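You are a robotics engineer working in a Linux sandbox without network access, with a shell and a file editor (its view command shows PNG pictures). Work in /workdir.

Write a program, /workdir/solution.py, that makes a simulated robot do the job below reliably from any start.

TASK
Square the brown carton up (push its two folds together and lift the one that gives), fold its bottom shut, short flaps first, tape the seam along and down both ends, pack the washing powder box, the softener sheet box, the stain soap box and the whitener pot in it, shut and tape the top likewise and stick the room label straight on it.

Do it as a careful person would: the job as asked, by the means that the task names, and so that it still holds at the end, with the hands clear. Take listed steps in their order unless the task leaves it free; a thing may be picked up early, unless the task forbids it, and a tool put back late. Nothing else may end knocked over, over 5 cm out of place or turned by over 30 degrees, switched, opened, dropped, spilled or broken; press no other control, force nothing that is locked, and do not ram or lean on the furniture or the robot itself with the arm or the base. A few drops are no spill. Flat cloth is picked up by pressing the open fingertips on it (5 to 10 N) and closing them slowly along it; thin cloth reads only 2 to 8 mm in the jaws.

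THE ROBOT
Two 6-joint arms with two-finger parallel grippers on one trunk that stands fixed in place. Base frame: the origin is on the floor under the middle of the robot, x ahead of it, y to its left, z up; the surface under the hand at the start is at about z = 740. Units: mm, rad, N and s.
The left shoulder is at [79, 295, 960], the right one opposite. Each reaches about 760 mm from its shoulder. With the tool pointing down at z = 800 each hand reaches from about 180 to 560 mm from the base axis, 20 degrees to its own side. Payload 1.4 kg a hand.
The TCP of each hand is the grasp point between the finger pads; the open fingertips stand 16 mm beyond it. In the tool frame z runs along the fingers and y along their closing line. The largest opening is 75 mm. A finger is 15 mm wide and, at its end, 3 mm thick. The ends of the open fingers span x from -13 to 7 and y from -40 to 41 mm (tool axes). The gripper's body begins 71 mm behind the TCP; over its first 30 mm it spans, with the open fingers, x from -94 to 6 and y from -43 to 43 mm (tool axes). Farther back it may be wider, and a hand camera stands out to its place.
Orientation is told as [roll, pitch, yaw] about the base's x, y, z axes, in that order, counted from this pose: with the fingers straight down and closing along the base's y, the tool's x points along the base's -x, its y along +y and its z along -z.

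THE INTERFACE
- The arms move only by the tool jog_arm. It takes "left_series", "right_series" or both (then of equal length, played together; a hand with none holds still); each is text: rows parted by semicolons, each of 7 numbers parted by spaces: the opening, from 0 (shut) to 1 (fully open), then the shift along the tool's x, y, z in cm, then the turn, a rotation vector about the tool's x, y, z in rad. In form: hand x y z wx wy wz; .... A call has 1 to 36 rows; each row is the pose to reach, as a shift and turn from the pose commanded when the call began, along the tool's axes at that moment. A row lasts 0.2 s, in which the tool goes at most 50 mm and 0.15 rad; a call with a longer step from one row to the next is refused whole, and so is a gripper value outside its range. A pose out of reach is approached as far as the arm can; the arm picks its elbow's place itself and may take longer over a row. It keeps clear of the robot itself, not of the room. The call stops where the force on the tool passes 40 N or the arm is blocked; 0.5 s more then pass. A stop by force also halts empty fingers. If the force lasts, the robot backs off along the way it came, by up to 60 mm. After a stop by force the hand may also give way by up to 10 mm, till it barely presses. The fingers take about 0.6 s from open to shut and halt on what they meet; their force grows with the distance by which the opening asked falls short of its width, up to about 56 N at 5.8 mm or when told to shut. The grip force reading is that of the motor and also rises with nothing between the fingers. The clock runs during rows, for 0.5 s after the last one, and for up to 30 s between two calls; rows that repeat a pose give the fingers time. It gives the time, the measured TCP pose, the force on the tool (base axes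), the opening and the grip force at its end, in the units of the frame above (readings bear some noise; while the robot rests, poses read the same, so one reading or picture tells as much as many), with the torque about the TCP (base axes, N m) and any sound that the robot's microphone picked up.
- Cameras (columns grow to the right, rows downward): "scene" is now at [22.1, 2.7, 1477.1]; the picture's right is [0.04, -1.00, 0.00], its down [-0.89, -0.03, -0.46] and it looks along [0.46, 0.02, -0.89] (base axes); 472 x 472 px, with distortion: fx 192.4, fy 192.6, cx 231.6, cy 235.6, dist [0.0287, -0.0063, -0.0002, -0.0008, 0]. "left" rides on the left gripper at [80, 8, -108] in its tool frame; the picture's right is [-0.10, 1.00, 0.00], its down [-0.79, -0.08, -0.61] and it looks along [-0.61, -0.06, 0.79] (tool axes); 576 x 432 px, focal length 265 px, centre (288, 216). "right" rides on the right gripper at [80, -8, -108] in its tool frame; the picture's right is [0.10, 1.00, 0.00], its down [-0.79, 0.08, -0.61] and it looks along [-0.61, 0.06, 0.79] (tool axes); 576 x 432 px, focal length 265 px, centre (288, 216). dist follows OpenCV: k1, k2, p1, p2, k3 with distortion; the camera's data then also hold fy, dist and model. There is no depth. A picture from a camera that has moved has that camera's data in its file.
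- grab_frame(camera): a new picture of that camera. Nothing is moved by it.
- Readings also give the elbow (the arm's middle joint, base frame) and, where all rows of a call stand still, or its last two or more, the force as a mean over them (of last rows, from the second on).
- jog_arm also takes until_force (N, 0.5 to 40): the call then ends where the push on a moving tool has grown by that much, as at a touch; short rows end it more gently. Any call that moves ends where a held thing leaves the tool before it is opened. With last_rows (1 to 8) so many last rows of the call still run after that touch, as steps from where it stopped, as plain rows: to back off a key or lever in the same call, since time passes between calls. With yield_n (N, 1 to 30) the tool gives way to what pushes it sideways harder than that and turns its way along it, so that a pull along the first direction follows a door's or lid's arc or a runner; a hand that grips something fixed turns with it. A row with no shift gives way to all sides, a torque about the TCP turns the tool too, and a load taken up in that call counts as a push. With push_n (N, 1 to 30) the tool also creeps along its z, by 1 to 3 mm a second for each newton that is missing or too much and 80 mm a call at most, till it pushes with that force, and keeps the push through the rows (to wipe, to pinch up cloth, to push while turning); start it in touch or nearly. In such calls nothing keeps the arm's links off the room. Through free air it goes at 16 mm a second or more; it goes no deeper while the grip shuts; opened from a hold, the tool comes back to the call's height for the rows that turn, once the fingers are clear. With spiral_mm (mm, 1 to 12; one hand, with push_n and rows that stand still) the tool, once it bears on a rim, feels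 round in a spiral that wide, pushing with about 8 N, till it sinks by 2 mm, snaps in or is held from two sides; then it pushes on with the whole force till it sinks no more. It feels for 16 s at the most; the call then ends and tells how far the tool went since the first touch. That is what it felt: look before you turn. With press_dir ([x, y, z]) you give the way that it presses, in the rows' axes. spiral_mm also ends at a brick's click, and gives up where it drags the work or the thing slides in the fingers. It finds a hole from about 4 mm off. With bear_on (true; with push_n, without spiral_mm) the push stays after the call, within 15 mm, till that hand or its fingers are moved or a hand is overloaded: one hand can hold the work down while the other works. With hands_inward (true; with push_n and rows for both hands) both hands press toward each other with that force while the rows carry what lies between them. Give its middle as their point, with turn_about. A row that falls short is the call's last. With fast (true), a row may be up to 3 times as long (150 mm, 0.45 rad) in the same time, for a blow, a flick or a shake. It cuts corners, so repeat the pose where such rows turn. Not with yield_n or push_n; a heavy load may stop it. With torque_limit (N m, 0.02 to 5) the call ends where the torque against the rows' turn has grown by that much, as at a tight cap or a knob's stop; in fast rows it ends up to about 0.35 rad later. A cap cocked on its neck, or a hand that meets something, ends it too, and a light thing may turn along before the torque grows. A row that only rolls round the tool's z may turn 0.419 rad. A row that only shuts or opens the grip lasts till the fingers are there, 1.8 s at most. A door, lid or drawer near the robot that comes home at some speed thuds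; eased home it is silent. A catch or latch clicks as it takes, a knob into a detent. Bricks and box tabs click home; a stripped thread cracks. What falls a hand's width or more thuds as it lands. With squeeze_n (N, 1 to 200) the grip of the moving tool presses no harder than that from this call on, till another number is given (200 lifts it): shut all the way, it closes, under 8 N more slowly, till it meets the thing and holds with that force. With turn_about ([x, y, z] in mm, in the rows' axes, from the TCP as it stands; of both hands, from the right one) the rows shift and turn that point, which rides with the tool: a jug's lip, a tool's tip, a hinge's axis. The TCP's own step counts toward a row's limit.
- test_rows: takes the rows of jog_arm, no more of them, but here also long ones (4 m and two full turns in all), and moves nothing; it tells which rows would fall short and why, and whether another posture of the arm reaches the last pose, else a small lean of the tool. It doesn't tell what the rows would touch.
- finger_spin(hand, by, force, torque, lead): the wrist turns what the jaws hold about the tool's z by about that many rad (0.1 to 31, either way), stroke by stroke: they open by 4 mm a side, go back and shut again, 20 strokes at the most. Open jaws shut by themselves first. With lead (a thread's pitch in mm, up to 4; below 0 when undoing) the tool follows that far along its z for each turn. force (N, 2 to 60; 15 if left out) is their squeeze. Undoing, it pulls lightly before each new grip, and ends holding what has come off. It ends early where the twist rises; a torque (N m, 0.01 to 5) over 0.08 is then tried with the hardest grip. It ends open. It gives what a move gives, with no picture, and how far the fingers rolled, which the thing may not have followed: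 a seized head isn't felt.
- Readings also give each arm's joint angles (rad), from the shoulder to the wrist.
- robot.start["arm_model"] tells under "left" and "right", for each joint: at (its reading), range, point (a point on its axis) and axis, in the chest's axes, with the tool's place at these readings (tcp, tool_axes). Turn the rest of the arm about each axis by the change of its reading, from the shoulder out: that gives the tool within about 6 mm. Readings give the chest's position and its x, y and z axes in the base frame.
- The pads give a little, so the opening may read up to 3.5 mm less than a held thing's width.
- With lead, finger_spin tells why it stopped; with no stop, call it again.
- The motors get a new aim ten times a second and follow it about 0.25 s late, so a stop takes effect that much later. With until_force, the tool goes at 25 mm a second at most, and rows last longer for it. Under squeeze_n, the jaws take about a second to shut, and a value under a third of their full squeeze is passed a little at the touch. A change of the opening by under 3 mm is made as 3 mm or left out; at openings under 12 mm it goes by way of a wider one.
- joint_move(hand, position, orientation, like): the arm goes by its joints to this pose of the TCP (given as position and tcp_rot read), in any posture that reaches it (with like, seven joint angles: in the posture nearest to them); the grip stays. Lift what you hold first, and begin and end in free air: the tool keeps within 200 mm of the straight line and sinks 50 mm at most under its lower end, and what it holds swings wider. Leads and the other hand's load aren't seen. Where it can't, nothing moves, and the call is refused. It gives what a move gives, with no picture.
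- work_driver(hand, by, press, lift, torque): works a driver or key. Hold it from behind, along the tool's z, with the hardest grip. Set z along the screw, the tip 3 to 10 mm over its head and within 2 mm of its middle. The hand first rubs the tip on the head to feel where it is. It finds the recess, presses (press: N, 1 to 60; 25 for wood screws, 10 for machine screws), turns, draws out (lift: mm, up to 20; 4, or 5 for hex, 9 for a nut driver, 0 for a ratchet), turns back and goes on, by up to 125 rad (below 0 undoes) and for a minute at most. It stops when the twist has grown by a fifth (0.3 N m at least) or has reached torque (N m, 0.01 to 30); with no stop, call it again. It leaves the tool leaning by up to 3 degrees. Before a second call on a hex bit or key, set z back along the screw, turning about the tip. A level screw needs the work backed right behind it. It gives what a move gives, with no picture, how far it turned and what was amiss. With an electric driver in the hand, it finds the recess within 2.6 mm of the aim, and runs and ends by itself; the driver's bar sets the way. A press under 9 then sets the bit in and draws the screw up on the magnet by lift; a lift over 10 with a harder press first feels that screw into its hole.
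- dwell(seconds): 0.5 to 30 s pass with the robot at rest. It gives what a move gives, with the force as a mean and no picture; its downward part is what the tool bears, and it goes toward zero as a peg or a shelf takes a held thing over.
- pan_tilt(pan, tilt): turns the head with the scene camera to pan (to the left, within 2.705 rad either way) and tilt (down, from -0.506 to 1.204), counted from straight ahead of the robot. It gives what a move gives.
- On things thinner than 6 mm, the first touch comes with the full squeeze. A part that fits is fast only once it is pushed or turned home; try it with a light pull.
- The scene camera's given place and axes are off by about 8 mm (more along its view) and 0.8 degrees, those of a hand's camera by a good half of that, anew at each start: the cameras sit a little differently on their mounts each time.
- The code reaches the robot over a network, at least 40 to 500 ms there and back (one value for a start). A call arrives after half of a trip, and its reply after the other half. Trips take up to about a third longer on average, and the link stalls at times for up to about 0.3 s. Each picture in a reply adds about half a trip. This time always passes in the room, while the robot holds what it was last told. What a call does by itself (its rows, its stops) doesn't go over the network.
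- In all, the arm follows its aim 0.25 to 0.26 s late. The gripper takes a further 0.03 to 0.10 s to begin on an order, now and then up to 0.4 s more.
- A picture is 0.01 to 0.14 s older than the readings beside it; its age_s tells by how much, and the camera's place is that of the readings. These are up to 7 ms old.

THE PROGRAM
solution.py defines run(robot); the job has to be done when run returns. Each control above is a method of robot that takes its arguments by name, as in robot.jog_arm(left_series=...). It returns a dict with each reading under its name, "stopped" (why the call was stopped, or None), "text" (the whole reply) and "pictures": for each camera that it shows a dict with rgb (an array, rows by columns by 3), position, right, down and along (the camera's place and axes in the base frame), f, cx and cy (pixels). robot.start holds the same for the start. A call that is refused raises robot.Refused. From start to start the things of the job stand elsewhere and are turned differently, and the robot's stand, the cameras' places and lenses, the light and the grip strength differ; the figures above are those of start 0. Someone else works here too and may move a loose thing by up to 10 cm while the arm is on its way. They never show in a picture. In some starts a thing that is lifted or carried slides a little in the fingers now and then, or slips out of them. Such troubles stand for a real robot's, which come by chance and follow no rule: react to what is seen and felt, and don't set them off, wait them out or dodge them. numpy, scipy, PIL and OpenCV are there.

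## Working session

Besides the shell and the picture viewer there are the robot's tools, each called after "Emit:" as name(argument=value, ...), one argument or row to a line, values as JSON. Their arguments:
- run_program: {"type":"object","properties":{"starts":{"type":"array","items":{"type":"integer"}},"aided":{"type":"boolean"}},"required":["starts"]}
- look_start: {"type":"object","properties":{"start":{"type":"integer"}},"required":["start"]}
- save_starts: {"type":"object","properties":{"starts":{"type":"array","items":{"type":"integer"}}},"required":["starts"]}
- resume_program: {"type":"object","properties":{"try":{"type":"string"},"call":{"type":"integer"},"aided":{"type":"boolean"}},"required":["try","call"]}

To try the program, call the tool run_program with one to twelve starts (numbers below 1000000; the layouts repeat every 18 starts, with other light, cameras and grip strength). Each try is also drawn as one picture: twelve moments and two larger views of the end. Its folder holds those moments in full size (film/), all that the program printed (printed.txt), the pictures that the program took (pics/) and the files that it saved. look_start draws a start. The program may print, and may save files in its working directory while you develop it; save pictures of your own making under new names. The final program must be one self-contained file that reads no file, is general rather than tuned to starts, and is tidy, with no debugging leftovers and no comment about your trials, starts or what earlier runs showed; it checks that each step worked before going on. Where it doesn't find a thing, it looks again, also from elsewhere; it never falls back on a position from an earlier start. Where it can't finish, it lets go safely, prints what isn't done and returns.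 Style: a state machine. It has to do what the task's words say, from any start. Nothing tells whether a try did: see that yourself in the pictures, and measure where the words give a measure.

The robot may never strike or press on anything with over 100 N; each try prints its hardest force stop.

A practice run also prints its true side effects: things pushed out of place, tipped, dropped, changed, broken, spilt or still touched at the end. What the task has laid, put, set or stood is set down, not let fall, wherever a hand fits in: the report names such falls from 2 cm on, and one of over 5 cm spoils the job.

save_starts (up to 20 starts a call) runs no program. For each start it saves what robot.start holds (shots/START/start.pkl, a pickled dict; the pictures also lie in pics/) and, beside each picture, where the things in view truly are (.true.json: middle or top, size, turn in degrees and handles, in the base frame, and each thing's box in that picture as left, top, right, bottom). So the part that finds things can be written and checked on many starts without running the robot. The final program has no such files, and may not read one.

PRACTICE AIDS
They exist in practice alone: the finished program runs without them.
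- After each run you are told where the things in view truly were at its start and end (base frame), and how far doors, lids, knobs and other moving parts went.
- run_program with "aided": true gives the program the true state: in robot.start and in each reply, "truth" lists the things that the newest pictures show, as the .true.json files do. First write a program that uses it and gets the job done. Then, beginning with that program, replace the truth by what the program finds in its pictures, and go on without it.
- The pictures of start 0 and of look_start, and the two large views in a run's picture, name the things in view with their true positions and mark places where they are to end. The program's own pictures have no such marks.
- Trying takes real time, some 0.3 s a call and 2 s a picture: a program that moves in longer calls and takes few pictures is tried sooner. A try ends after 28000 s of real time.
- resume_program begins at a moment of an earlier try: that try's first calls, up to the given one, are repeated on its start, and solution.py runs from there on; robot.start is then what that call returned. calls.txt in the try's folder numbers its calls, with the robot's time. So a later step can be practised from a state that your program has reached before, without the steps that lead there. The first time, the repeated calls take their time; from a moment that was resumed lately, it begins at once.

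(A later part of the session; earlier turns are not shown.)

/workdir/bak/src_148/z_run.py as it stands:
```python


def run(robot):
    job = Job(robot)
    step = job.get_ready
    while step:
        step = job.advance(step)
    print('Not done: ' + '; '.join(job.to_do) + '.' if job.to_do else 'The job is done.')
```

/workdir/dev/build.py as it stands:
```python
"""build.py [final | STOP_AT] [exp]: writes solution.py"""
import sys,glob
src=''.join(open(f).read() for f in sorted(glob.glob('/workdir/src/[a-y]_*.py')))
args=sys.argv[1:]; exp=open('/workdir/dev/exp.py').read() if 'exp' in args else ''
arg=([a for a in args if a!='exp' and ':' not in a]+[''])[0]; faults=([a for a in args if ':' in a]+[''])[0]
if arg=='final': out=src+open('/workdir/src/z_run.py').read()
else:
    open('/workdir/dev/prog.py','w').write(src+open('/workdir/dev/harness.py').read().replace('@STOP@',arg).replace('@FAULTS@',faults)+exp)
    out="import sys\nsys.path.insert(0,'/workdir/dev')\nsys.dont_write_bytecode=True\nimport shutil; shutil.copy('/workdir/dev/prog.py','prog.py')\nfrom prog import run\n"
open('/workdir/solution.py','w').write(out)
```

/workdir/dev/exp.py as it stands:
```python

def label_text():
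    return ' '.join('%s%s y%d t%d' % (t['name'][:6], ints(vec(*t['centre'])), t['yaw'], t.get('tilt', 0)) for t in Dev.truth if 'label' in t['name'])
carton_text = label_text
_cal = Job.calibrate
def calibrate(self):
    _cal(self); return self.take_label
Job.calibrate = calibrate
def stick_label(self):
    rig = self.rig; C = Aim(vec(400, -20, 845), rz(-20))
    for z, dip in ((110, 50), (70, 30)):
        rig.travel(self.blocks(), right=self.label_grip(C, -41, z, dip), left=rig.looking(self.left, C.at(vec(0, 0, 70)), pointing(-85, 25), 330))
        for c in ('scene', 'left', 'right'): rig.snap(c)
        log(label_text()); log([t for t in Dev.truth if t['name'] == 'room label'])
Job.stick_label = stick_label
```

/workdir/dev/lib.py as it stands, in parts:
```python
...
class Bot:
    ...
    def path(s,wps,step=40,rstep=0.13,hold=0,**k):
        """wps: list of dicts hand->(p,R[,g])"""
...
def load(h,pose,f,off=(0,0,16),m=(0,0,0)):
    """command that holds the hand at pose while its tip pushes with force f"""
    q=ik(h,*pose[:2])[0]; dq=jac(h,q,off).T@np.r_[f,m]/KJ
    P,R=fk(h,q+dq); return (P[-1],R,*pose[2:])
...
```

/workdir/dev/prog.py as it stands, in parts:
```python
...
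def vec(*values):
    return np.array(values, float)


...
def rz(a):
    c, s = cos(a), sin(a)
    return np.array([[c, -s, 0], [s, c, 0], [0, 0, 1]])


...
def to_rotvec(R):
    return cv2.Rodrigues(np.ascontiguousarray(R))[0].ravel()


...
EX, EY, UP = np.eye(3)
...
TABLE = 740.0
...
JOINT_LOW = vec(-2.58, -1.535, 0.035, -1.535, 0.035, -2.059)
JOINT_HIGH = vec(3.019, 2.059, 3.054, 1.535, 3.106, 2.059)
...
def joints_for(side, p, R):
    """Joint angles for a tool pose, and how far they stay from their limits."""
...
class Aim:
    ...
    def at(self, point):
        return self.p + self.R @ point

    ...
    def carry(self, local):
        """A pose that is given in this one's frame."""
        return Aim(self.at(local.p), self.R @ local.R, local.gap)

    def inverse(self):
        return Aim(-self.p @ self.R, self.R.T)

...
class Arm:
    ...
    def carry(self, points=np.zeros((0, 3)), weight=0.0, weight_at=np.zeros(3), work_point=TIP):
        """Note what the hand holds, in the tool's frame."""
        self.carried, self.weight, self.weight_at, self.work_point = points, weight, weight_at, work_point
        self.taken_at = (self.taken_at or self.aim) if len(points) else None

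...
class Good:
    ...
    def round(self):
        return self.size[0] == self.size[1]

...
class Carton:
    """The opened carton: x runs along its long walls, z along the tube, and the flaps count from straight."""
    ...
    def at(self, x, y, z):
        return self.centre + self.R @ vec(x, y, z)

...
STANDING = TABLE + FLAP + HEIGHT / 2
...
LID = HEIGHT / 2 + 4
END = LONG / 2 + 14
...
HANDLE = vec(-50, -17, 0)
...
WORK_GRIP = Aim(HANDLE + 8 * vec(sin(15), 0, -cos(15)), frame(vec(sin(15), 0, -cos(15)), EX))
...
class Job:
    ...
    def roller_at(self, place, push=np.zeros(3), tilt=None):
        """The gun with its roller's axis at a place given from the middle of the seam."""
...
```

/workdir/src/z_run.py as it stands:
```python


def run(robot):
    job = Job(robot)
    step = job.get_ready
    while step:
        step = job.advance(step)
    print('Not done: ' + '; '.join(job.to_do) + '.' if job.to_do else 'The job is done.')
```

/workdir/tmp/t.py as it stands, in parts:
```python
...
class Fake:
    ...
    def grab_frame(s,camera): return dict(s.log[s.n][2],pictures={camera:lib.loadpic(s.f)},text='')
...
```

Emit:
run_program(
  starts=[128],
  aided=true,
)

```text
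start 128: the program ran to its end; ended at 666 s after 350 calls; force stops 0; side effects: none; picture: runs/149_start128/film.png
truly, at the start (base frame, mm): brown carton middle [336.0, -58.0, 742.0], turned -65.0 degrees; washing powder box middle [423.0, 281.0, 760.0], turned 121.0 degrees; brown carton inside top [298.0, -75.0, 818.0], turned -65.0 degrees; softener sheet box middle [350.0, 237.0, 757.0], turned 121.0 degrees; stain soap box middle [294.0, 154.0, 757.0], turned 121.0 degrees; whitener pot middle [250.0, 227.0, 764.0], turned 121.0 degrees; room label middle [631.0, -426.0, 815.0], turned -95.0 degrees; goods tray middle [347.0, 236.0, 746.0], turned 121.0 degrees; brown carton left top flap middle [396.0, 9.0, 748.0], turned to 0.0 degrees (shut 90.0, open 0.0); brown carton left bottom flap middle [247.0, -60.0, 748.0], turned to 0.0 degrees (shut 90.0, open 0.0); brown carton front bottom flap middle [258.0, -94.0, 742.0], turned to 0.0 degrees (shut 90.0, open 0.0); brown carton left wall middle [321.0, -26.0, 748.0], turned to 2.0 degrees (shut 90.0, open 0.0); brown carton front top flap middle [414.0, -22.0, 742.0], turned to 0.0 degrees (shut 90.0, open 0.0); brown carton back bottom flap middle [321.0, -230.0, 751.0], turned to 0.0 degrees (shut 90.0, open 0.0); brown carton back wall middle [399.0, -194.0, 751.0], turned to 178.0 degrees (shut 90.0, open 0.0); brown carton back top flap middle [477.0, -158.0, 751.0], turned to 0.0 degrees (shut 90.0, open 0.0)
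truly, at the end (base frame, mm): brown carton middle [377.0, 38.0, 864.0], turned 179.0 degrees; washing powder box middle [423.0, 282.0, 760.0], turned 120.0 degrees; brown carton inside top [375.0, -39.0, 906.0], turned 179.0 degrees; softener sheet box middle [350.0, 239.0, 757.0], turned 120.0 degrees; stain soap box middle [293.0, 155.0, 757.0], turned 121.0 degrees; whitener pot middle [249.0, 230.0, 764.0], turned 121.0 degrees; room label middle [631.0, -426.0, 815.0], turned -95.0 degrees; red tape gun middle [384.0, -467.0, 769.0], turned 47.0 degrees; goods tray middle [347.0, 237.0, 746.0], turned 120.0 degrees; brown carton front bottom flap middle [376.0, -1.0, 912.0], turned to 90.3 degrees (shut 90.0, open 0.0); brown carton front top flap middle [377.0, 38.0, 778.0], turned to -0.9 degrees (shut 90.0, open 0.0); brown carton right bottom flap middle [298.0, -40.0, 908.0], turned to 90.3 degrees (shut 90.0, open 0.0); brown carton left bottom flap middle [446.0, -39.0, 908.0], turned to 90.9 degrees (shut 90.0, open 0.0); label feeder middle [657.0, -428.0, 777.0], turned -95.0 degrees; brown carton right wall middle [260.0, -37.0, 864.0], turned to 87.4 degrees (shut 90.0, open 0.0); brown carton back bottom flap middle [368.0, -78.0, 912.0], turned to 90.3 degrees (shut 90.0, open 0.0)
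truly, parts that move: brown carton left top flap turns from 90 (shut) to 0 (open) degrees: 0 at the start, 0 to 0 on the way, 0 at the end; brown carton left bottom flap turns from 90 (shut) to 0 (open) degrees: 0 at the start, -19 to 155.3 on the way, 90.9 at the end; brown carton front bottom flap turns from 90 (shut) to 0 (open) degrees: 0 at the start, -19.6 to 90.4 on the way, 90.3 at the end; brown carton left wall turns from 90 (shut) to 0 (open) degrees: 2 at the start, 2 to 135 on the way, 87.4 at the end; brown carton front top flap turns from 90 (shut) to 0 (open) degrees: 0 at the start, -1.3 to 3.4 on the way, -0.9 at the end; brown carton back bottom flap turns from 90 (shut) to 0 (open) degrees: 0 at the start, -1.7 to 90.3 on the way, 90.3 at the end; brown carton back wall turns from 90 (shut) to 0 (open) degrees: 178 at the start, 45 to 178 on the way, 92.6 at the end; brown carton back top flap turns from 90 (shut) to 0 (open) degrees: 0 at the start, 0 to 2.5 on the way, 1.9 at the end
lay_gun_down@344 after_taping@350 end@350 clock 666 real 831 mid(372,-39,864) bBf=90 fBf=90 lBf=90 lw=87 rBf=90 TODO 4
```

```bash
cd /workdir && cat dev/harness.py; sed -n 1,60p dev/dry2.py; grep -n "def joints_for" -A32 src/a_core.py; grep -n "def stand_back" -A12 src/d_job.py
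```

```text
# ================================================================ practice harness
import glob, os, pickle, sys, time, traceback
np.set_printoptions(precision=1, suppress=True, linewidth=220)
DRY = bool(os.environ.get('DRY'))
STOP_AT = os.environ.get('STOP_AT') or '@STOP@'
LOG = None
def log(*a):
    print(*a, file=LOG, flush=True)
class Dev:
    loud = not os.environ.get('FROM')
    plays = 0; n = 0; truth = []; pics = 0; job = None; clock = 0; reply = None; step = ''; data = []
def T(name):
    for t in Dev.truth:
        if t['name'] in (name, 'brown carton ' + name): return t
def carton_text():
    o = []; head = ''
    for t in Dev.truth:
        n = t['name']
        if n.startswith('brown carton ') and 'now' in t:
            k = ''.join(w[0] if w != 'bottom' else 'B' for w in n.split()[2:]); v = t['now']
            if k == 'bw': k, v = 'lw', 180 - v
            if k == 'rw': k = 'lw'
            if abs(v) > 2.5 and not any(x.startswith(k + '=') for x in o): o.append('%s=%d' % (k, v))
    f, b, l, r = T('brown carton'), T('back wall'), T('left wall'), T('right wall')
    if f and b: head = 'mid(%d,%d,%d)' % tuple((vec(*f['centre']) + vec(*b['centre'])) / 2)
    elif l and r: head = 'mid(%d,%d,%d)' % tuple((vec(*l['centre']) + vec(*r['centre'])) / 2)
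    else: head = ' '.join('%s(%d,%d,%d)' % (k, *t['centre']) for k, t in zip('FBLR', (f, b, l, r)) if t)
    if f: head += ' y%d t%d' % (f['yaw'], f['tilt'])
    if Dev.job and 'label' in Dev.step:
        o = ['%s%s y%d t%d %s' % (t['name'][:6], ints(vec(*t['centre'])), t['yaw'], t.get('tilt', 0), ints(t.get('foot_top_z', []))) for t in Dev.truth if t['name'] == 'room label']
    if Dev.job and Dev.step in ('pick_good', 'shift_good'): return goods_text()
    return head + ' ' + ' '.join(sorted(o))
def true_gun(model):
    t = T('red tape gun')
    if not t or 'handles' not in t: return None
    from scipy.optimize import least_squares
    c, h = vec(*t['centre']), vec(*t['handles'][0])
    def f(w):
        R = from_rotvec(w) @ model.R
        return np.r_[c + R @ vec(-93, -17.5, 0) - h, 2 * (np.degrees(np.arccos(np.clip(R[2, 2], -1, 1))) - t['tilt']), w * 3]
    return Aim(c, from_rotvec(least_squares(f, np.zeros(3)).x) @ model.R)
def ints(v): return str(np.round(v).astype(int).tolist()).replace(' ', '')
def pushed(arm, point):
    places, axes, p, R = chain(arm.side, arm.q + arm.offset); now = Aim(p, R)
    tau = STIFFNESS * (joints_for(arm.side, *arm.sent)[0] - arm.q - arm.friction * arm.way) - (axes * np.cross(now.at(arm.weight_at) - places, arm.weight * UP)).sum(1) / 1000
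    J = np.cross(axes, now.at(point) - places) / 1000; w = 1 / (STIFFNESS * arm.friction)
    return np.linalg.lstsq(np.vstack([J * w[:, None], np.eye(3) / 10]), np.r_[tau * w, 0, 0, 0], rcond=None)[0]
def gun_text():
    job = Dev.job; arm = job.right; g = arm.now().carry(job.hold); t = true_gun(g); C = job.carton; a = arm.aim.carry(job.hold)
    loc = lambda p: (p - C.centre) @ C.R - LID * UP
    s = 'G%s b%.0f roll%.0f f%s' % (ints(job.roller_now()), np.degrees(np.arctan2(-g.R[2, 0], g.R[2, 1])), -np.degrees(np.arcsin((t or g).R[2, 2])), ints(pushed(arm, job.hold.at(ROLLER)) @ C.R))
    if t: s += ' true%s' % ints(loc(t.at(ROLLER)))
    return s
def caller():
    for f in traceback.extract_stack()[::-1]:
        if f.name in vars(Job) and f.name not in ('steer',) and not f.name.startswith('_'): return '%s:%d' % (f.name[:9], f.lineno)
    return 'exp'
_call = Rig.call
def call(self, control, **a):
    r = _call(self, control, **a); Dev.n += 1
    if 'truth' in r: Dev.truth = r['truth']
    if 'left_position' in r: Dev.reply = {k: v for k, v in r.items() if k not in ('pictures', 'truth')}; Dev.clock = r.get('clock', 0)
    extra = [l[:140] for l in r['text'].split('\n') if not l.startswith(('stops so far', 'clock', 'left_', 'right_', 'left joints', 'right joints', 'chest', 'head'))]
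    if control == 'jog_arm' and not DRY: Dev.pending = True
    Dev.last = control, [h for h in self.arms if h + '_series' in a], extra
    if control != 'jog_arm' and control != 'grab_frame' and not DRY: log(Dev.n, caller(), control, a.get('camera', ''), carton_text() if control == 'dwell' else '')
    elif extra and not DRY: log('  #', Dev.n, extra)
    return r
Rig.call = call
_play = Rig.play
FAULTS = [f.split(':') for f in (os.environ.get('FAULTS') or '@FAULTS@').split(',') if ':' in f]
def play(self, steps):
    Dev.plays += 1
    for f in FAULTS:
        if f[0] == Dev.step and int(f[1]) == Dev.plays: FAULTS.remove(f); raise Trouble('injected')
    if DRY: dry_check(self, steps)
    try: _play(self, steps)
    finally:
        if not DRY:
            for h in steps[0]:
                a = self.arms[h]; Dev.data.append((Dev.n, caller(), h, joints_for(a.side, *a.sent)[0], a.q.copy(), a.way.copy(), a.friction.copy(), a.aim.load.copy(), a.weight, a.force.copy(), len(steps)))
        if not DRY and not caller().startswith(('calibrate', 'park', 'stand_bac')):
            o = []
            for h in steps[0]:
                arm = self.arms[h]; n, a = arm.now(), arm.aim
                o.append('%s%s e%s r%.0f w%.0f F%.0f' % (h[0], np.round(n.at(TIP)).astype(int).tolist(), np.round(n.at(TIP) - a.at(TIP)).astype(int).tolist(), np.degrees(norm(to_rotvec(n.R @ a.R.T))), arm.width, norm(arm.force)))
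            if Dev.job.hold is not None and 'right' in steps[0]: o[-1 if list(steps[0])[-1] == 'right' else 0] = gun_text()
            log(Dev.n, caller(), *[x.replace(', ', ',') for x in o], carton_text())
Rig.play = play
def dry_check(rig, steps):
    job = Dev.job; o = []
    for h in steps[0]:
        arm = rig.arms[h]; m = [joints_for(arm.side, s[h].p, s[h].R)[1] for s in steps]; r = [min((b.distance(B[:, :3]) - B[:, 3]).min() for b in rig.fixed) for B in (arm.balls(s[h]) for s in steps)]
        if min(m) < .06: i = int(np.argmin(m)); o.append('%s ik %.2f@%d/%d %s' % (h[0], min(m), i, len(m), np.round(joints_for(arm.side, steps[i][h].p, steps[i][h].R)[0], 2).tolist()))
        if min(r) < 10:
            a = steps[int(np.argmin(r))][h]; L = arm.link_balls(a)[3:]
            D = np.array([[b.distance(P).min() for P in arm.hand_parts(a)][:6] + [999] * (not len(arm.carried)) + [(b.distance(L[:, :3]) - L[:, 3]).min()] for b in rig.fixed]); i, j = np.unravel_index(D.argmin(), D.shape)
            o.append('%s room %d %s-%s' % (h[0], min(r), 'ffbwcgl'[j], 'PMB'[i]))
        ghost = copy.copy(arm); ghost.carried = arm.carried[:0]; C = [Aim(*ghost.command(s[h]), s[h].gap) for s in steps]
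        r = [(PLATFORM.distance(B[:, :3]) - B[:, 3]).min() for B in map(ghost.balls, C)]
        if min(r) < 14: o.append('%s cmd %d' % (h[0], min(r)))
        if job.carton and os.environ.get('BOX'):
            r = [min((b.distance(B[:, :3]) - B[:, 3]).min() for b in job.carton.panels()[6:]) for B in (arm.balls(s[h]) for s in steps)]
            if min(r) < 10: o.append('%s box %d' % (h[0], min(r)))
    cur = {h: a.aim for h, a in rig.arms.items()}
    aa = min(ball_gap(*(rig.arms[h].balls({**cur, **s}[h]) for h in cur)) for s in steps[::2] + steps[-1:])
    if aa < 55: o.append('arms %d' % aa)
    if o and Dev.loud: print('   ', caller(), '; '.join(o))
_snap = Rig.snap
def snap(self, camera):
    v = _snap(self, camera)
    if not DRY:
        w = copy.copy(v); w.rgb = v.rgb.astype(np.uint8)
        pickle.dump((w, Dev.truth, {h: a.now() for h, a in self.arms.items()}, Dev.job.carton, Dev.job.hold), open('view_%03d_%s.pkl' % (Dev.n, camera), 'wb'))
    return v
Rig.snap = snap
_plan = Rig.plan
def plan(self, goals, blocks):
    r = _plan(self, goals, blocks)
    if r[0] < 0: (print if DRY else log)('    plan', caller(), list(goals), 'spare %.0f' % r[0])
    return r
Rig.plan = plan
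_fit = fit_outlines
def fit_outlines(scene, guess, *a, **k):
    if DRY: return Fit(np.array(guess, float), 100, 100)
    f = _fit(scene, guess, *a, **k); Dev.pics += 1; ims = []
    for view, faces, _ in scene(f.x)[:3]:
        im = cv2.resize(view.rgb[..., ::-1].astype(np.uint8), None, fx=2, fy=2, interpolation=cv2.INTER_CUBIC); P = view.project(np.vstack(faces)) * 2 + .5
        for q in faces: cv2.polylines(im, [np.int32((view.project(q) * 2 + .5) * 8)], True, (0, 255, 0), 1, cv2.LINE_AA, 3)
        c = np.clip((P.min(0) + P.max(0)) / 2, 0, im.shape[1::-1]); r = int(np.clip(np.ptp(P, axis=0).max() / 2 + 40, 110, 500))
        ims.append(cv2.resize(cv2.getRectSubPix(im, (2 * r, 2 * r), tuple(map(float, c))), (400, 400), interpolation=cv2.INTER_AREA))
    cv2.imwrite('fit_%03d_%02d_%s.jpg' % (Dev.n, Dev.pics, caller().split(':')[0]), np.hstack(ims))
    log('   fit', caller(), f.x[:33], f.matched, '/', f.expected, carton_text()); return f
_see = Job.see_carton
def see_carton(self, *a, **k):
    c, f = _see(self, *a, **k)
    if not DRY: log('   seen', c.centre, 'yaw %.1f corner %.1f' % (heading(c.R[:, 1]) - 90, c.corner), ints(c.upper), goods_text() if self.packed else '')
    return c, f
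Job.see_carton = see_carton
def goods_text(): return ' '.join('%s%s%s' % (t['name'][:4], ints(vec(*t['centre'])), 'y%dt%d' % (t['yaw'], t.get('tilt', 0))) for t in Dev.truth if t['name'] in [g.name for g in GOODS])
_sg = Job.see_good
def see_good(self, view, good):
    x = _sg(self, view, good); t = T(good.name); log('   good', good.name[:4], x, t and (t['centre'], t['yaw'])); return x
Job.see_good = see_good
def signature(r): return np.r_[r['clock'], r['left_joint angles'], r['right_joint angles']]
def run(robot):
    global LOG
    LOG = open('log.txt', 'w'); job = Dev.job = Job(robot); name = 'get_ready'; Dev.truth = robot.start.get('truth', [])
    if robot.start.get('clock', 0) > 1:
        sig = signature(robot.start); found = []
        for f in glob.glob('/workdir/runs/*/ck_*.sig'):
            s = np.loadtxt(f); found.append((abs(s - sig)[1:].max() + abs(s - sig)[0] / 100, -os.path.getmtime(f), f))
        d, _, f = min(found); print('resume', f[14:], round(d, 3))
        name, Dev.n, state, rig = pickle.load(open(f[:-4] + '.pkl', 'rb')); rig['robot'] = robot
        job.rig.__dict__.update(rig); state = {k: v for k, v in state.items() if k in vars(job)}; job.__dict__.update(state); [(a.read(robot.start), a.__dict__.setdefault('extra', np.zeros(3)), a.__dict__.setdefault('taken_at', a.aim if len(a.carried) else None), setattr(a, 'work_point', TIP if a.__dict__.get('work_point') is None else a.work_point)) for a in job.rig.arms.values()]; job.left, job.right = job.rig.left, job.rig.right
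        if isinstance(job.rig.heard, list): job.rig.heard = Counter(); name = {'tape_seam': 'tape_far_end'}.get(name, name)
    if job.goods_middle is None and job.packed: job.goods_middle = vec(545, 275)
    if isinstance(job.resume, str): job.resume = getattr(job, job.resume)
    step = getattr(job, {'shut_top': 'hold_far_flap', 'fold_long_top_flaps': 'fold_right_top_flap'}.get(name, name)); t0 = time.time(); marks = []
    while step and step.__name__ != STOP_AT:
        Dev.plays = 0; Dev.step = step.__name__; Dev.loud |= step.__name__ == os.environ.get('FROM')
        log('==', Dev.n, step.__name__, 'clock %.0f' % Dev.clock); marks.append('%s@%d' % (step.__name__, Dev.n))
        try: step = job.advance(step) if hasattr(job, 'advance') else step()
        except Trouble as t: print('TROUBLE', Dev.n, step.__name__, t, carton_text()); log('TROUBLE', t); break
        if step and Dev.reply and not DRY:
            f = 'ck_%03d_%s' % (Dev.n, step.__name__); np.savetxt(f + '.sig', signature(Dev.reply))
            pickle.dump((step.__name__, Dev.n, {k: v for k, v in vars(job).items() if k not in ('rig', 'left', 'right', 'brace', 'sightings', 'resume')} | {'resume': job.resume and job.resume.__name__} | {'sightings': job.sightings if len(job.sightings) < 2 else [0, 0]}, {k: v for k, v in vars(job.rig).items() if k != 'robot'}), open(f + '.pkl', 'wb'))
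    if not DRY: pickle.dump(Dev.data, open('data.pkl', 'wb'))
    open('marks.txt', 'w').write(' '.join(marks)); print(' '.join(marks if DRY else marks[-2:]), 'end@%d' % Dev.n, 'clock %.0f real %.0f' % (Dev.clock, time.time() - t0), carton_text(), 'TODO %d' % len(job.to_do))
"""dry2.py start [first step]: geometric dry run; the arms do as told and things are where they are expected"""
import os,sys,pickle,json,glob; os.environ['DRY']='1'; sys.dont_write_bytecode=True; sys.path.insert(0,'/workdir/dev')
import prog; from prog import *
n=sys.argv[1] if len(sys.argv)>1 else '0'
class Fake:
    class Refused(Exception): pass
    def __init__(s): s.start=pickle.load(open(f'/workdir/shots/{n}/start.pkl','rb')); s.t=0
    def __getattr__(s,c):
        def f(**k):
            s.t+=k.get('seconds',.65)+.2*max(k.get(h+'_series','').count(';')+1 for h in ('left','right')); Dev.clock=s.t
            return dict(text='clock',stopped=None,pictures=s.start['pictures'])
        return f
_p=Rig.play
def play(s,steps):
    _p(s,steps)
    for a in s.arms.values(): a.q=joints_for(a.side,a.aim.p,a.aim.R)[0]-a.offset+PLAY*a.way; a.width=a.aim.gap or 2.6
Rig.play=play
rb=Fake(); TR={t['name']:t for f in glob.glob(f'/workdir/shots/{n}/pics/*true.json') for t in json.load(open(f))['things']}
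def see_flat(s,v):
    if Dev.step=='place_flat' or getattr(Dev,'placed',0): Dev.placed=1; return vec(400,-60,0)
    c=TR.get('brown carton',dict(centre=[470,-60,0],yaw=-90)); a=c['yaw']+90; return np.r_[(vec(*c['centre'])-75*rz(a)[:,1])[:2],a]
Job.see_flat=see_flat; Job.map_table=lambda s,v:setattr(s.rig,'fixed',[PLATFORM,MAST,Block(vec(550,-60,740)+ry(40)@vec(40,0,160),ry(40),vec(40,270,170))])
prog.fingertips=lambda v:np.zeros((2,2)); prog.best_overlap=lambda s,c:min(c,key=norm)
if os.path.exists('/workdir/dev/stubs.py'): exec(open('/workdir/dev/stubs.py').read())
if os.environ.get('CK'):
    f=glob.glob('/workdir/runs/'+os.environ['CK']+'*.pkl')[0]; _i=Job.__init__
    def init(s,robot):
        _i(s,robot); name,_,state,rg=pickle.load(open(f,'rb')); rg['robot']=robot; s.rig.__dict__.update(rg); s.__dict__.update(state); s.left,s.right=s.rig.left,s.rig.right
        s.get_ready=getattr(s,name)
    Job.__init__=init
if os.environ.get("WHY"): exec(open("/workdir/tmp/why.py").read())
os.chdir("/tmp"); run(rb)
139:def joints_for(side, p, R):
140-    """Joint angles for a tool pose, and how far they stay from their limits."""
141-    wrist = p - R @ WRIST_TO_TCP - vec(60, 300 * side, 960)
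142-    swing = heading(wrist)
143-    local = rz(-swing) @ R
144-    tilt = np.arcsin(np.clip(local[1, 2], -1, 1))
145-    pitch = np.arctan2(-local[0, 2], -local[2, 2])
146-    rest = (ry(np.degrees(pitch)) @ rx(np.degrees(tilt))).T @ local @ DOWN
147-    out = np.hypot(wrist[0], wrist[1]) - 20 + WRIST_DROP * np.sin(pitch)
148-    up = wrist[2] + WRIST_DROP * np.cos(pitch)
149-    span, lower = np.hypot(out, up), np.hypot(FOREARM, FOREARM_RISE)
150-    bend = np.arccos(np.clip((span ** 2 - UPPER_ARM ** 2 - lower ** 2) / (2 * UPPER_ARM * lower), -1, 1))
151-    shoulder = np.arctan2(out, up) - np.arctan2(lower * np.sin(bend), UPPER_ARM + lower * np.cos(bend))
152-    elbow = bend - np.arctan2(FOREARM, FOREARM_RISE)
153-    q = vec(-side * np.radians(swing), shoulder, elbow + np.pi / 2, pitch - shoulder - elbow + np.pi / 2,
154-            side * tilt + np.pi / 2, side * np.arctan2(rest[1, 0], rest[0, 0]))
155-    return q, min((q - JOINT_LOW).min(), (JOINT_HIGH - q).min(), (UPPER_ARM + lower - span) / 60)
156-
157-
158-@dataclass
159-class Aim:
160-    """A pose of the TCP, an opening (None keeps it) and the force and torque that the hand exerts."""
161-    p: np.ndarray
162-    R: np.ndarray
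163-    gap: float = None
164-    load: np.ndarray = field(default_factory=lambda: np.zeros(6))
165-
166-    def at(self, point):
167-        return self.p + self.R @ point
168-
169-    def shifted(self, by, **changes):
170-        return replace(self, p=self.p + by, **changes)
171-
266:    def stand_back(self, *names):
267-        """Take hands out of the view from above."""
268-        goals = {}
269-        for name in names or self.rig.arms:
270-            arm = self.rig.arms[name]
271-            goals[name] = Aim(vec(370, self.spot[1] + arm.side * 290, 960), tool(0, -15, -10 * arm.side))
272-        self.rig.travel(self.blocks(), **goals)
273-
274-    def open_carton(self):
275-        """Push the two folds together, lift the left one and bring it up until the tube stands on a short wall.
276-
277-        The right fold rests a little above the table. It gives most easily to a fingertip's edge at its middle,
278-        so one right finger stands on the table and holds the other at that height.
```

```bash
cd /workdir && cat > solution.py <<'E'
def run(robot):
    r=robot.grab_frame(camera='scene')
    for t in r['truth']:
        if 'carton' in t['name'] or 'gun' in t['name']: print({k:v for k,v in t.items() if k in('name','middle','top','turn','turned','angle','turned_to')})
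    s=robot.start
    print({k:v for k,v in s.items() if k.startswith(('left_','right_'))})
E
```

```text
(no output)
```

Emit:
resume_program(
  try="148_start128",
  call=264,
  aided=true,
)

```text
start 128: the program ran to its end; ended at 530 s after 1 calls; force stops 0; side effects: kit gun is still touched; picture: runs/150_start128/film.png
truly, at the start (base frame, mm): brown carton middle [336.0, -58.0, 742.0], turned -65.0 degrees; washing powder box middle [423.0, 281.0, 760.0], turned 121.0 degrees; brown carton inside top [298.0, -75.0, 818.0], turned -65.0 degrees; softener sheet box middle [350.0, 237.0, 757.0], turned 121.0 degrees; stain soap box middle [294.0, 154.0, 757.0], turned 121.0 degrees; whitener pot middle [250.0, 227.0, 764.0], turned 121.0 degrees; room label middle [631.0, -426.0, 815.0], turned -95.0 degrees; goods tray middle [347.0, 236.0, 746.0], turned 121.0 degrees; brown carton left top flap middle [396.0, 9.0, 748.0], turned to 0.0 degrees (shut 90.0, open 0.0); brown carton left bottom flap middle [247.0, -60.0, 748.0], turned to 0.0 degrees (shut 90.0, open 0.0); brown carton front bottom flap middle [258.0, -94.0, 742.0], turned to 0.0 degrees (shut 90.0, open 0.0); brown carton left wall middle [321.0, -26.0, 748.0], turned to 2.0 degrees (shut 90.0, open 0.0); brown carton front top flap middle [414.0, -22.0, 742.0], turned to 0.0 degrees (shut 90.0, open 0.0); brown carton back bottom flap middle [321.0, -230.0, 751.0], turned to 0.0 degrees (shut 90.0, open 0.0); brown carton back wall middle [399.0, -194.0, 751.0], turned to 178.0 degrees (shut 90.0, open 0.0); brown carton back top flap middle [477.0, -158.0, 751.0], turned to 0.0 degrees (shut 90.0, open 0.0)
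truly, at the end (base frame, mm): brown carton middle [385.0, 31.0, 864.0], turned -176.0 degrees; washing powder box middle [423.0, 281.0, 760.0], turned 121.0 degrees; brown carton inside top [390.0, -45.0, 906.0], turned -176.0 degrees; softener sheet box middle [350.0, 237.0, 757.0], turned 121.0 degrees; stain soap box middle [294.0, 154.0, 757.0], turned 121.0 degrees; whitener pot middle [250.0, 228.0, 764.0], turned 121.0 degrees; room label middle [631.0, -426.0, 815.0], turned -95.0 degrees; red tape gun middle [449.0, -29.0, 1130.0], turned 13.0 degrees; brown carton right bottom flap middle [315.0, -52.0, 908.0], turned to 90.1 degrees (shut 90.0, open 0.0); brown carton front bottom flap middle [387.0, 1.0, 936.0], turned to 52.2 degrees (shut 90.0, open 0.0); brown carton back bottom flap middle [389.0, -92.0, 935.0], turned to 52.5 degrees (shut 90.0, open 0.0); brown carton right wall middle [276.0, -54.0, 864.0], turned to 88.1 degrees (shut 90.0, open 0.0); brown carton left bottom flap middle [461.0, -39.0, 909.0], turned to 88.5 degrees (shut 90.0, open 0.0); brown carton back wall middle [391.0, -122.0, 864.0], turned to 91.9 degrees (shut 90.0, open 0.0); brown carton right top flap middle [277.0, -53.0, 782.0], turned to 0.2 degrees (shut 90.0, open 0.0); brown carton left wall middle [500.0, -37.0, 864.0], turned to 88.1 degrees (shut 90.0, open 0.0)
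truly, parts that move: brown carton left top flap turns from 90 (shut) to 0 (open) degrees: 0 at the start, 0 to 0 on the way, 0 at the end; brown carton left bottom flap turns from 90 (shut) to 0 (open) degrees: 0 at the start, -19 to 153 on the way, 88.5 at the end; brown carton front bottom flap turns from 90 (shut) to 0 (open) degrees: 0 at the start, -14.6 to 90.3 on the way, 52.2 at the end; brown carton left wall turns from 90 (shut) to 0 (open) degrees: 2 at the start, 2 to 135 on the way, 88.1 at the end; brown carton front top flap turns from 90 (shut) to 0 (open) degrees: 0 at the start, -3.3 to 2.6 on the way, -0.3 at the end; brown carton back bottom flap turns from 90 (shut) to 0 (open) degrees: 0 at the start, 0 to 90.3 on the way, 52.5 at the end; brown carton back wall turns from 90 (shut) to 0 (open) degrees: 178 at the start, 45 to 178 on the way, 91.9 at the end; brown carton back top flap turns from 90 (shut) to 0 (open) degrees: 0 at the start, 0 to 5.4 on the way, 1.1 at the end
{'name': 'brown carton'}
{'name': 'brown carton inside', 'top': [390.0, -45.0, 906.0]}
{'name': 'red tape gun'}
{'name': 'brown carton right bottom flap'}
{'name': 'brown carton front bottom flap'}
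{'name': 'brown carton back bottom flap'}
{'name': 'brown carton right wall'}
{'name': 'brown carton left bottom flap'}
{'name': 'brown carton back wall'}
{'name': 'brown carton right top flap'}
{'name': 'brown carton left wall'}
{'left_position': [303.0, -29.9, 1024.9], 'left_tcp_rot': [0.126, -0.595, -0.059], 'left_wrist_force': [-3.0, 9.2, -5.4], 'left_torque': [-0.1, -0.09, -0.02], 'left_grip_width': 74.5, 'left_grasp_force': 0.1, 'left_joint angles': [1.08, 0.442, 0.0, 1.131, 1.349, 2.142, 0.995], 'left_elbow': [121.8, 183.0, 1199.1], 'right_position': [427.6, -25.4, 1166.1], 'right_tcp_rot': [-0.651, -1.18, 2.265], 'right_wrist_force': [6.3, 1.6, 1.2], 'right_torque': [0.15, 0.19, 0.11], 'right_grip_width': 21.8, 'right_grasp_force': 56.9, 'right_joint angles': [0.346, 0.281, 0.0, 1.145, 0.908, 0.456, -0.955], 'right_elbow': [146.9, -268.0, 1213.8]}
```

```bash
cd /workdir && python dev/build.py && cat > tmp/reach.py <<'E'
import os,sys,pickle,glob; os.environ['DRY']='1'; sys.dont_write_bytecode=True; sys.path.insert(0,'/workdir/dev')
import prog; from prog import *
class J(Job):
    def __init__(s): s.roller_shift=np.zeros(3); s.hold=WORK_GRIP.inverse(); s.packed=[]
j=J()
print(JOINT_LOW,JOINT_HIGH)
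np.set_printoptions(precision=2)
def m(c):
    j.carton=c
    A=[j.roller_at(vec(70,0,75)),j.roller_at(vec(END+24,0,30),tilt=74),j.roller_at(vec(END+24,0,-20)),j.roller_at(vec(END+18,0,-50)),j.roller_at(vec(END,0,-54),-8*EX),j.roller_at(vec(END,0,-13),-8*EX),j.roller_at(vec(END+5,0,2)),j.roller_at(vec(END,0,18)),j.roller_at(vec(100,0,19))]
    return [joints_for(-1,a.p,a.R) for a in A],A
for x,y,yaw in ((375,-39,0),(388,-45,4),(400,-35,0),(400,-35,6),(400,-35,-6),(420,-35,0),(400,0,0),(400,-70,0),(350,-35,0)):
    r,A=m(Carton(vec(x,y,STANDING),rz(yaw))); print(x,y,yaw,np.array([a[1] for a in r]),r[1][0],A[1].p.round())
for x,y,yaw in ((420,-20,-15),(400,-30,-15),(440,-20,-15),(420,10,-15),(420,-20,-5)):
    r,A=m(Carton(vec(x,y,TABLE+LID),rz(yaw))); print(x,y,yaw,np.array([a[1] for a in r]),r[1][0],A[1].p.round())
print('runs')
for f in sorted(glob.glob('/workdir/runs/14[369]_*/ck_*_tape_seam.pkl')):
    name,n,st,rg=pickle.load(open(f,'rb')); j.hold=st['hold']; c=st['carton']; r,A=m(c); d=WORK_GRIP.carry(j.hold)
    print(f.split('/')[3],len(st['packed']),c.centre[:2].round(),'%.1f'%c.yaw,'min %.2f'%min(a[1] for a in r),int(np.argmin([a[1] for a in r])),(d.at(HANDLE)-HANDLE).round(),np.degrees(to_rotvec(d.R)).round(1))
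E
python tmp/reach.py
```

```text
[-2.6 -1.5  0.  -1.5  0.  -2.1] [3.  2.1 3.1 1.5 3.1 2.1]
375 -39 0 [0.46 0.39 0.34 0.33 0.34 0.36 0.36 0.36 0.42] [ 0.28  0.44  1.11  0.66  0.43 -0.89] [ 503.  -31. 1136.]
388 -45 4 [ 0.37  0.33 -0.01  0.07  0.29  0.31  0.24  0.15  0.35] [ 0.27  0.61  0.83  0.9   0.37 -1.02] [ 515.  -28. 1136.]
400 -35 0 [0.45 0.39 0.12 0.21 0.34 0.36 0.36 0.28 0.41] [ 0.27  0.58  0.9   0.74  0.42 -0.89] [ 528.  -27. 1136.]
400 -35 6 [ 0.36  0.07 -0.34 -0.26  0.13  0.15 -0.08 -0.16  0.33] [ 0.29  0.79  0.5   1.07  0.36 -1.05] [ 526.  -14. 1136.]
400 -35 -6 [0.55 0.46 0.4  0.39 0.4  0.43 0.43 0.43 0.49] [ 0.26  0.45  1.12  0.54  0.5  -0.78] [ 528.  -41. 1136.]
420 -35 0 [ 0.43  0.2  -0.18 -0.1   0.3   0.3   0.07 -0.01  0.4 ] [ 0.26  0.71  0.67  0.85  0.41 -0.91] [ 548.  -27. 1136.]
400 0 0 [0.52 0.43 0.11 0.2  0.39 0.41 0.34 0.25 0.47] [ 0.34  0.61  0.88  0.65  0.48 -0.8 ] [ 528.    8. 1136.]
400 -70 0 [0.37 0.33 0.06 0.14 0.29 0.31 0.3  0.22 0.34] [ 0.2   0.57  0.88  0.88  0.37 -1.02] [ 528.  -62. 1136.]
350 -35 0 [0.49 0.41 0.36 0.35 0.36 0.38 0.38 0.38 0.44] [ 0.3   0.33  1.28  0.57  0.45 -0.85] [ 478.  -27. 1136.]
420 -20 -15 [0.73 0.61 0.53 0.51 0.53 0.56 0.56 0.57 0.66] [ 0.27  0.39  1.52  0.08  0.65 -0.64] [ 546.  -46. 1065.]
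400 -30 -15 [0.73 0.6  0.52 0.5  0.52 0.56 0.55 0.56 0.65] [ 0.26  0.31  1.63  0.06  0.64 -0.64] [ 526.  -56. 1065.]
440 -20 -15 [0.71 0.6  0.52 0.5  0.52 0.56 0.55 0.56 0.64] [ 0.26  0.47  1.4   0.13  0.64 -0.64] [ 566.  -46. 1065.]
420 10 -15 [0.8  0.67 0.58 0.56 0.58 0.62 0.62 0.62 0.72] [ 0.33  0.43  1.48  0.06  0.71 -0.59] [ 546.  -16. 1065.]
420 -20 -5 [0.55 0.47 0.41 0.39 0.4  0.43 0.43 0.43 0.5 ] [ 0.28  0.53  1.28  0.3   0.5  -0.77] [ 548.  -23. 1065.]
runs
143_start72 0 [393. -32.] 1.2 min 0.26 2 [1. 1. 2.] [-1.8  0.6  0.1]
143_start72 4 [399.  -4.] -22.9 min 0.71 3 [-2.  1.  3.] [-2.3  0.6 -0.4]
143_start73 0 [385. -43.] -2.8 min 0.37 3 [0. 0. 1.] [-1.   0.6  0.1]
143_start73 4 [405. -27.] -10.8 min 0.46 3 [-1. -0. -2.] [-1.4 -0.5  1.1]
143_start74 0 [389. -37.] 0.6 min 0.33 3 [-1.  0.  2.] [-0.9 -0.6  0.5]
143_start74 4 [407. -21.] -25.0 min 0.66 3 [-3. -1.  1.] [-1.6 -1.2  1.4]
143_start75 0 [397. -33.] 1.8 min 0.21 2 [-0.  1.  0.] [-2.3 -0.1  1.1]
143_start75 4 [397.  -2.] -17.6 min 0.62 3 [-1.  1. -1.] [-1.2  1.9  0.8]
143_start77 0 [392. -45.] 2.4 min -0.02 2 [ 3. -1.  2.] [-2.3  3.5  1.4]
143_start77 4 [405. -13.] -19.6 min 0.64 3 [-1.  2.  5.] [-1.6  1.3  0.2]
143_start78 0 [386. -44.] -2.8 min 0.38 3 [-1.  0.  1.] [-1.9  0.7  0.3]
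143_start78 4 [412. -12.] -25.0 min 0.72 3 [-1.  0.  6.] [-1.5  2.   0.5]
143_start82 0 [388. -34.] -5.6 min 0.42 3 [-3. -0.  3.] [-2.8 -0.5  1. ]
143_start85 0 [395. -35.] 3.7 min 0.03 2 [-2.  0. -0.] [-1.7  0.4  0.8]
143_start85 4 [396. -10.] -21.8 min 0.65 3 [0. 1. 2.] [-1.2  0.4  0.8]
143_start86 0 [391. -40.] -0.1 min 0.15 2 [ 0. -0.  0.] [-1.   1.8  2.5]
143_start86 4 [403. -12.] -22.5 min 0.68 3 [-0.  2.  0.] [-2.1  1.6  1. ]
143_start87 0 [398. -37.] 1.2 min 0.09 2 [-1.  2.  5.] [-1.7  2.5  0.5]
143_start87 4 [399.  -7.] -25.1 min 0.74 3 [-3.  3.  3.] [-1.5  2.1 -0.3]
143_start88 0 [392. -38.] 0.8 min 0.35 3 [2. 0. 2.] [-2.3 -0.4 -0. ]
143_start88 4 [399.  -7.] -19.9 min 0.66 3 [-1.  2.  3.] [-1.5  1.6 -0.2]
143_start89 0 [393. -33.] -2.7 min 0.39 3 [-0. -0.  5.] [-2.3 -0.2  1.7]
146_start100 0 [393. -45.] -3.9 min 0.39 3 [ 0. -1.  5.] [-1.1  1.1 -0.1]
146_start100 4 [404.   1.] -26.2 min 0.78 3 [-4.  2.  7.] [-1.   3.  -1.1]
146_start101 0 [399. -45.] 0.6 min 0.11 2 [-1.  2.  2.] [-0.8  1.7 -0.4]
146_start101 4 [412. -17.] -21.3 min 0.64 3 [-2.  0.  4.] [-2.2 -0.4  0.7]
146_start102 0 [389. -44.] -1.3 min 0.37 3 [-0.  1.  2.] [-2.2  0.5  0.8]
146_start102 4 [401. -11.] -19.3 min 0.66 3 [1. 1. 2.] [-1.5  4.5  1.1]
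146_start107 0 [398. -47.] -0.5 min 0.25 2 [1. 0. 2.] [-1.6  0.4  0.8]
146_start107 4 [406. -17.] -24.9 min 0.70 3 [-1.  2.  2.] [-1.3  2.2  0.6]
146_start112 0 [397. -36.] 0.6 min 0.24 2 [-1.  1.  2.] [-1.9  0.9 -0.1]
146_start112 4 [396.  -6.] -21.9 min 0.68 3 [-1.  2.  2.] [-1.6  0.7 -0. ]
146_start115 0 [393. -43.] -1.0 min 0.28 2 [-2.  1.  3.] [-0.6  1.5 -0. ]
146_start115 4 [403.  -7.] -26.4 min 0.76 3 [-4.  2.  2.] [-1.6  1.3 -1.4]
146_start116 0 [384. -35.] -1.6 min 0.41 3 [ 3. -2.  3.] [-3.2  1.3  2.2]
146_start116 4 [402. -14.] -25.7 min 0.70 3 [-3. -2.  3.] [-1.5  0.4  1.5]
146_start117 0 [386. -61.] -1.2 min 0.29 2 [-2. -0.  1.] [-0.1  1.3  1.1]
146_start94 0 [400. -39.] -1.2 min 0.24 2 [-1.  2.  1.] [-1.5  1.8  0.5]
146_start94 4 [393.  -0.] -21.1 min 0.71 3 [-1. -0.  0.] [-1.3  5.6  1.3]
146_start97 0 [405. -41.] -1.0 min 0.30 2 [0. 1. 3.] [-2.3 -0.1  0.1]
146_start97 4 [393.   7.] -22.5 min 0.71 3 [-1.  0.  4.] [-1.6  0.3  1. ]
146_start98 0 [392. -38.] -2.4 min 0.40 3 [-2. -0.  7.] [-2.3  0.9  0.7]
146_start98 4 [407.  -8.] -23.8 min 0.70 3 [-5.  2.  4.] [-1.7  0.6 -0.2]
146_start99 0 [383. -59.] 3.6 min 0.18 2 [-1.  0.  4.] [-1.6  1.2  0. ]
149_start128 0 [387. -40.] -3.3 min 0.42 2 [-1. -0.  1.] [-1.9  3.9  1.4]
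```

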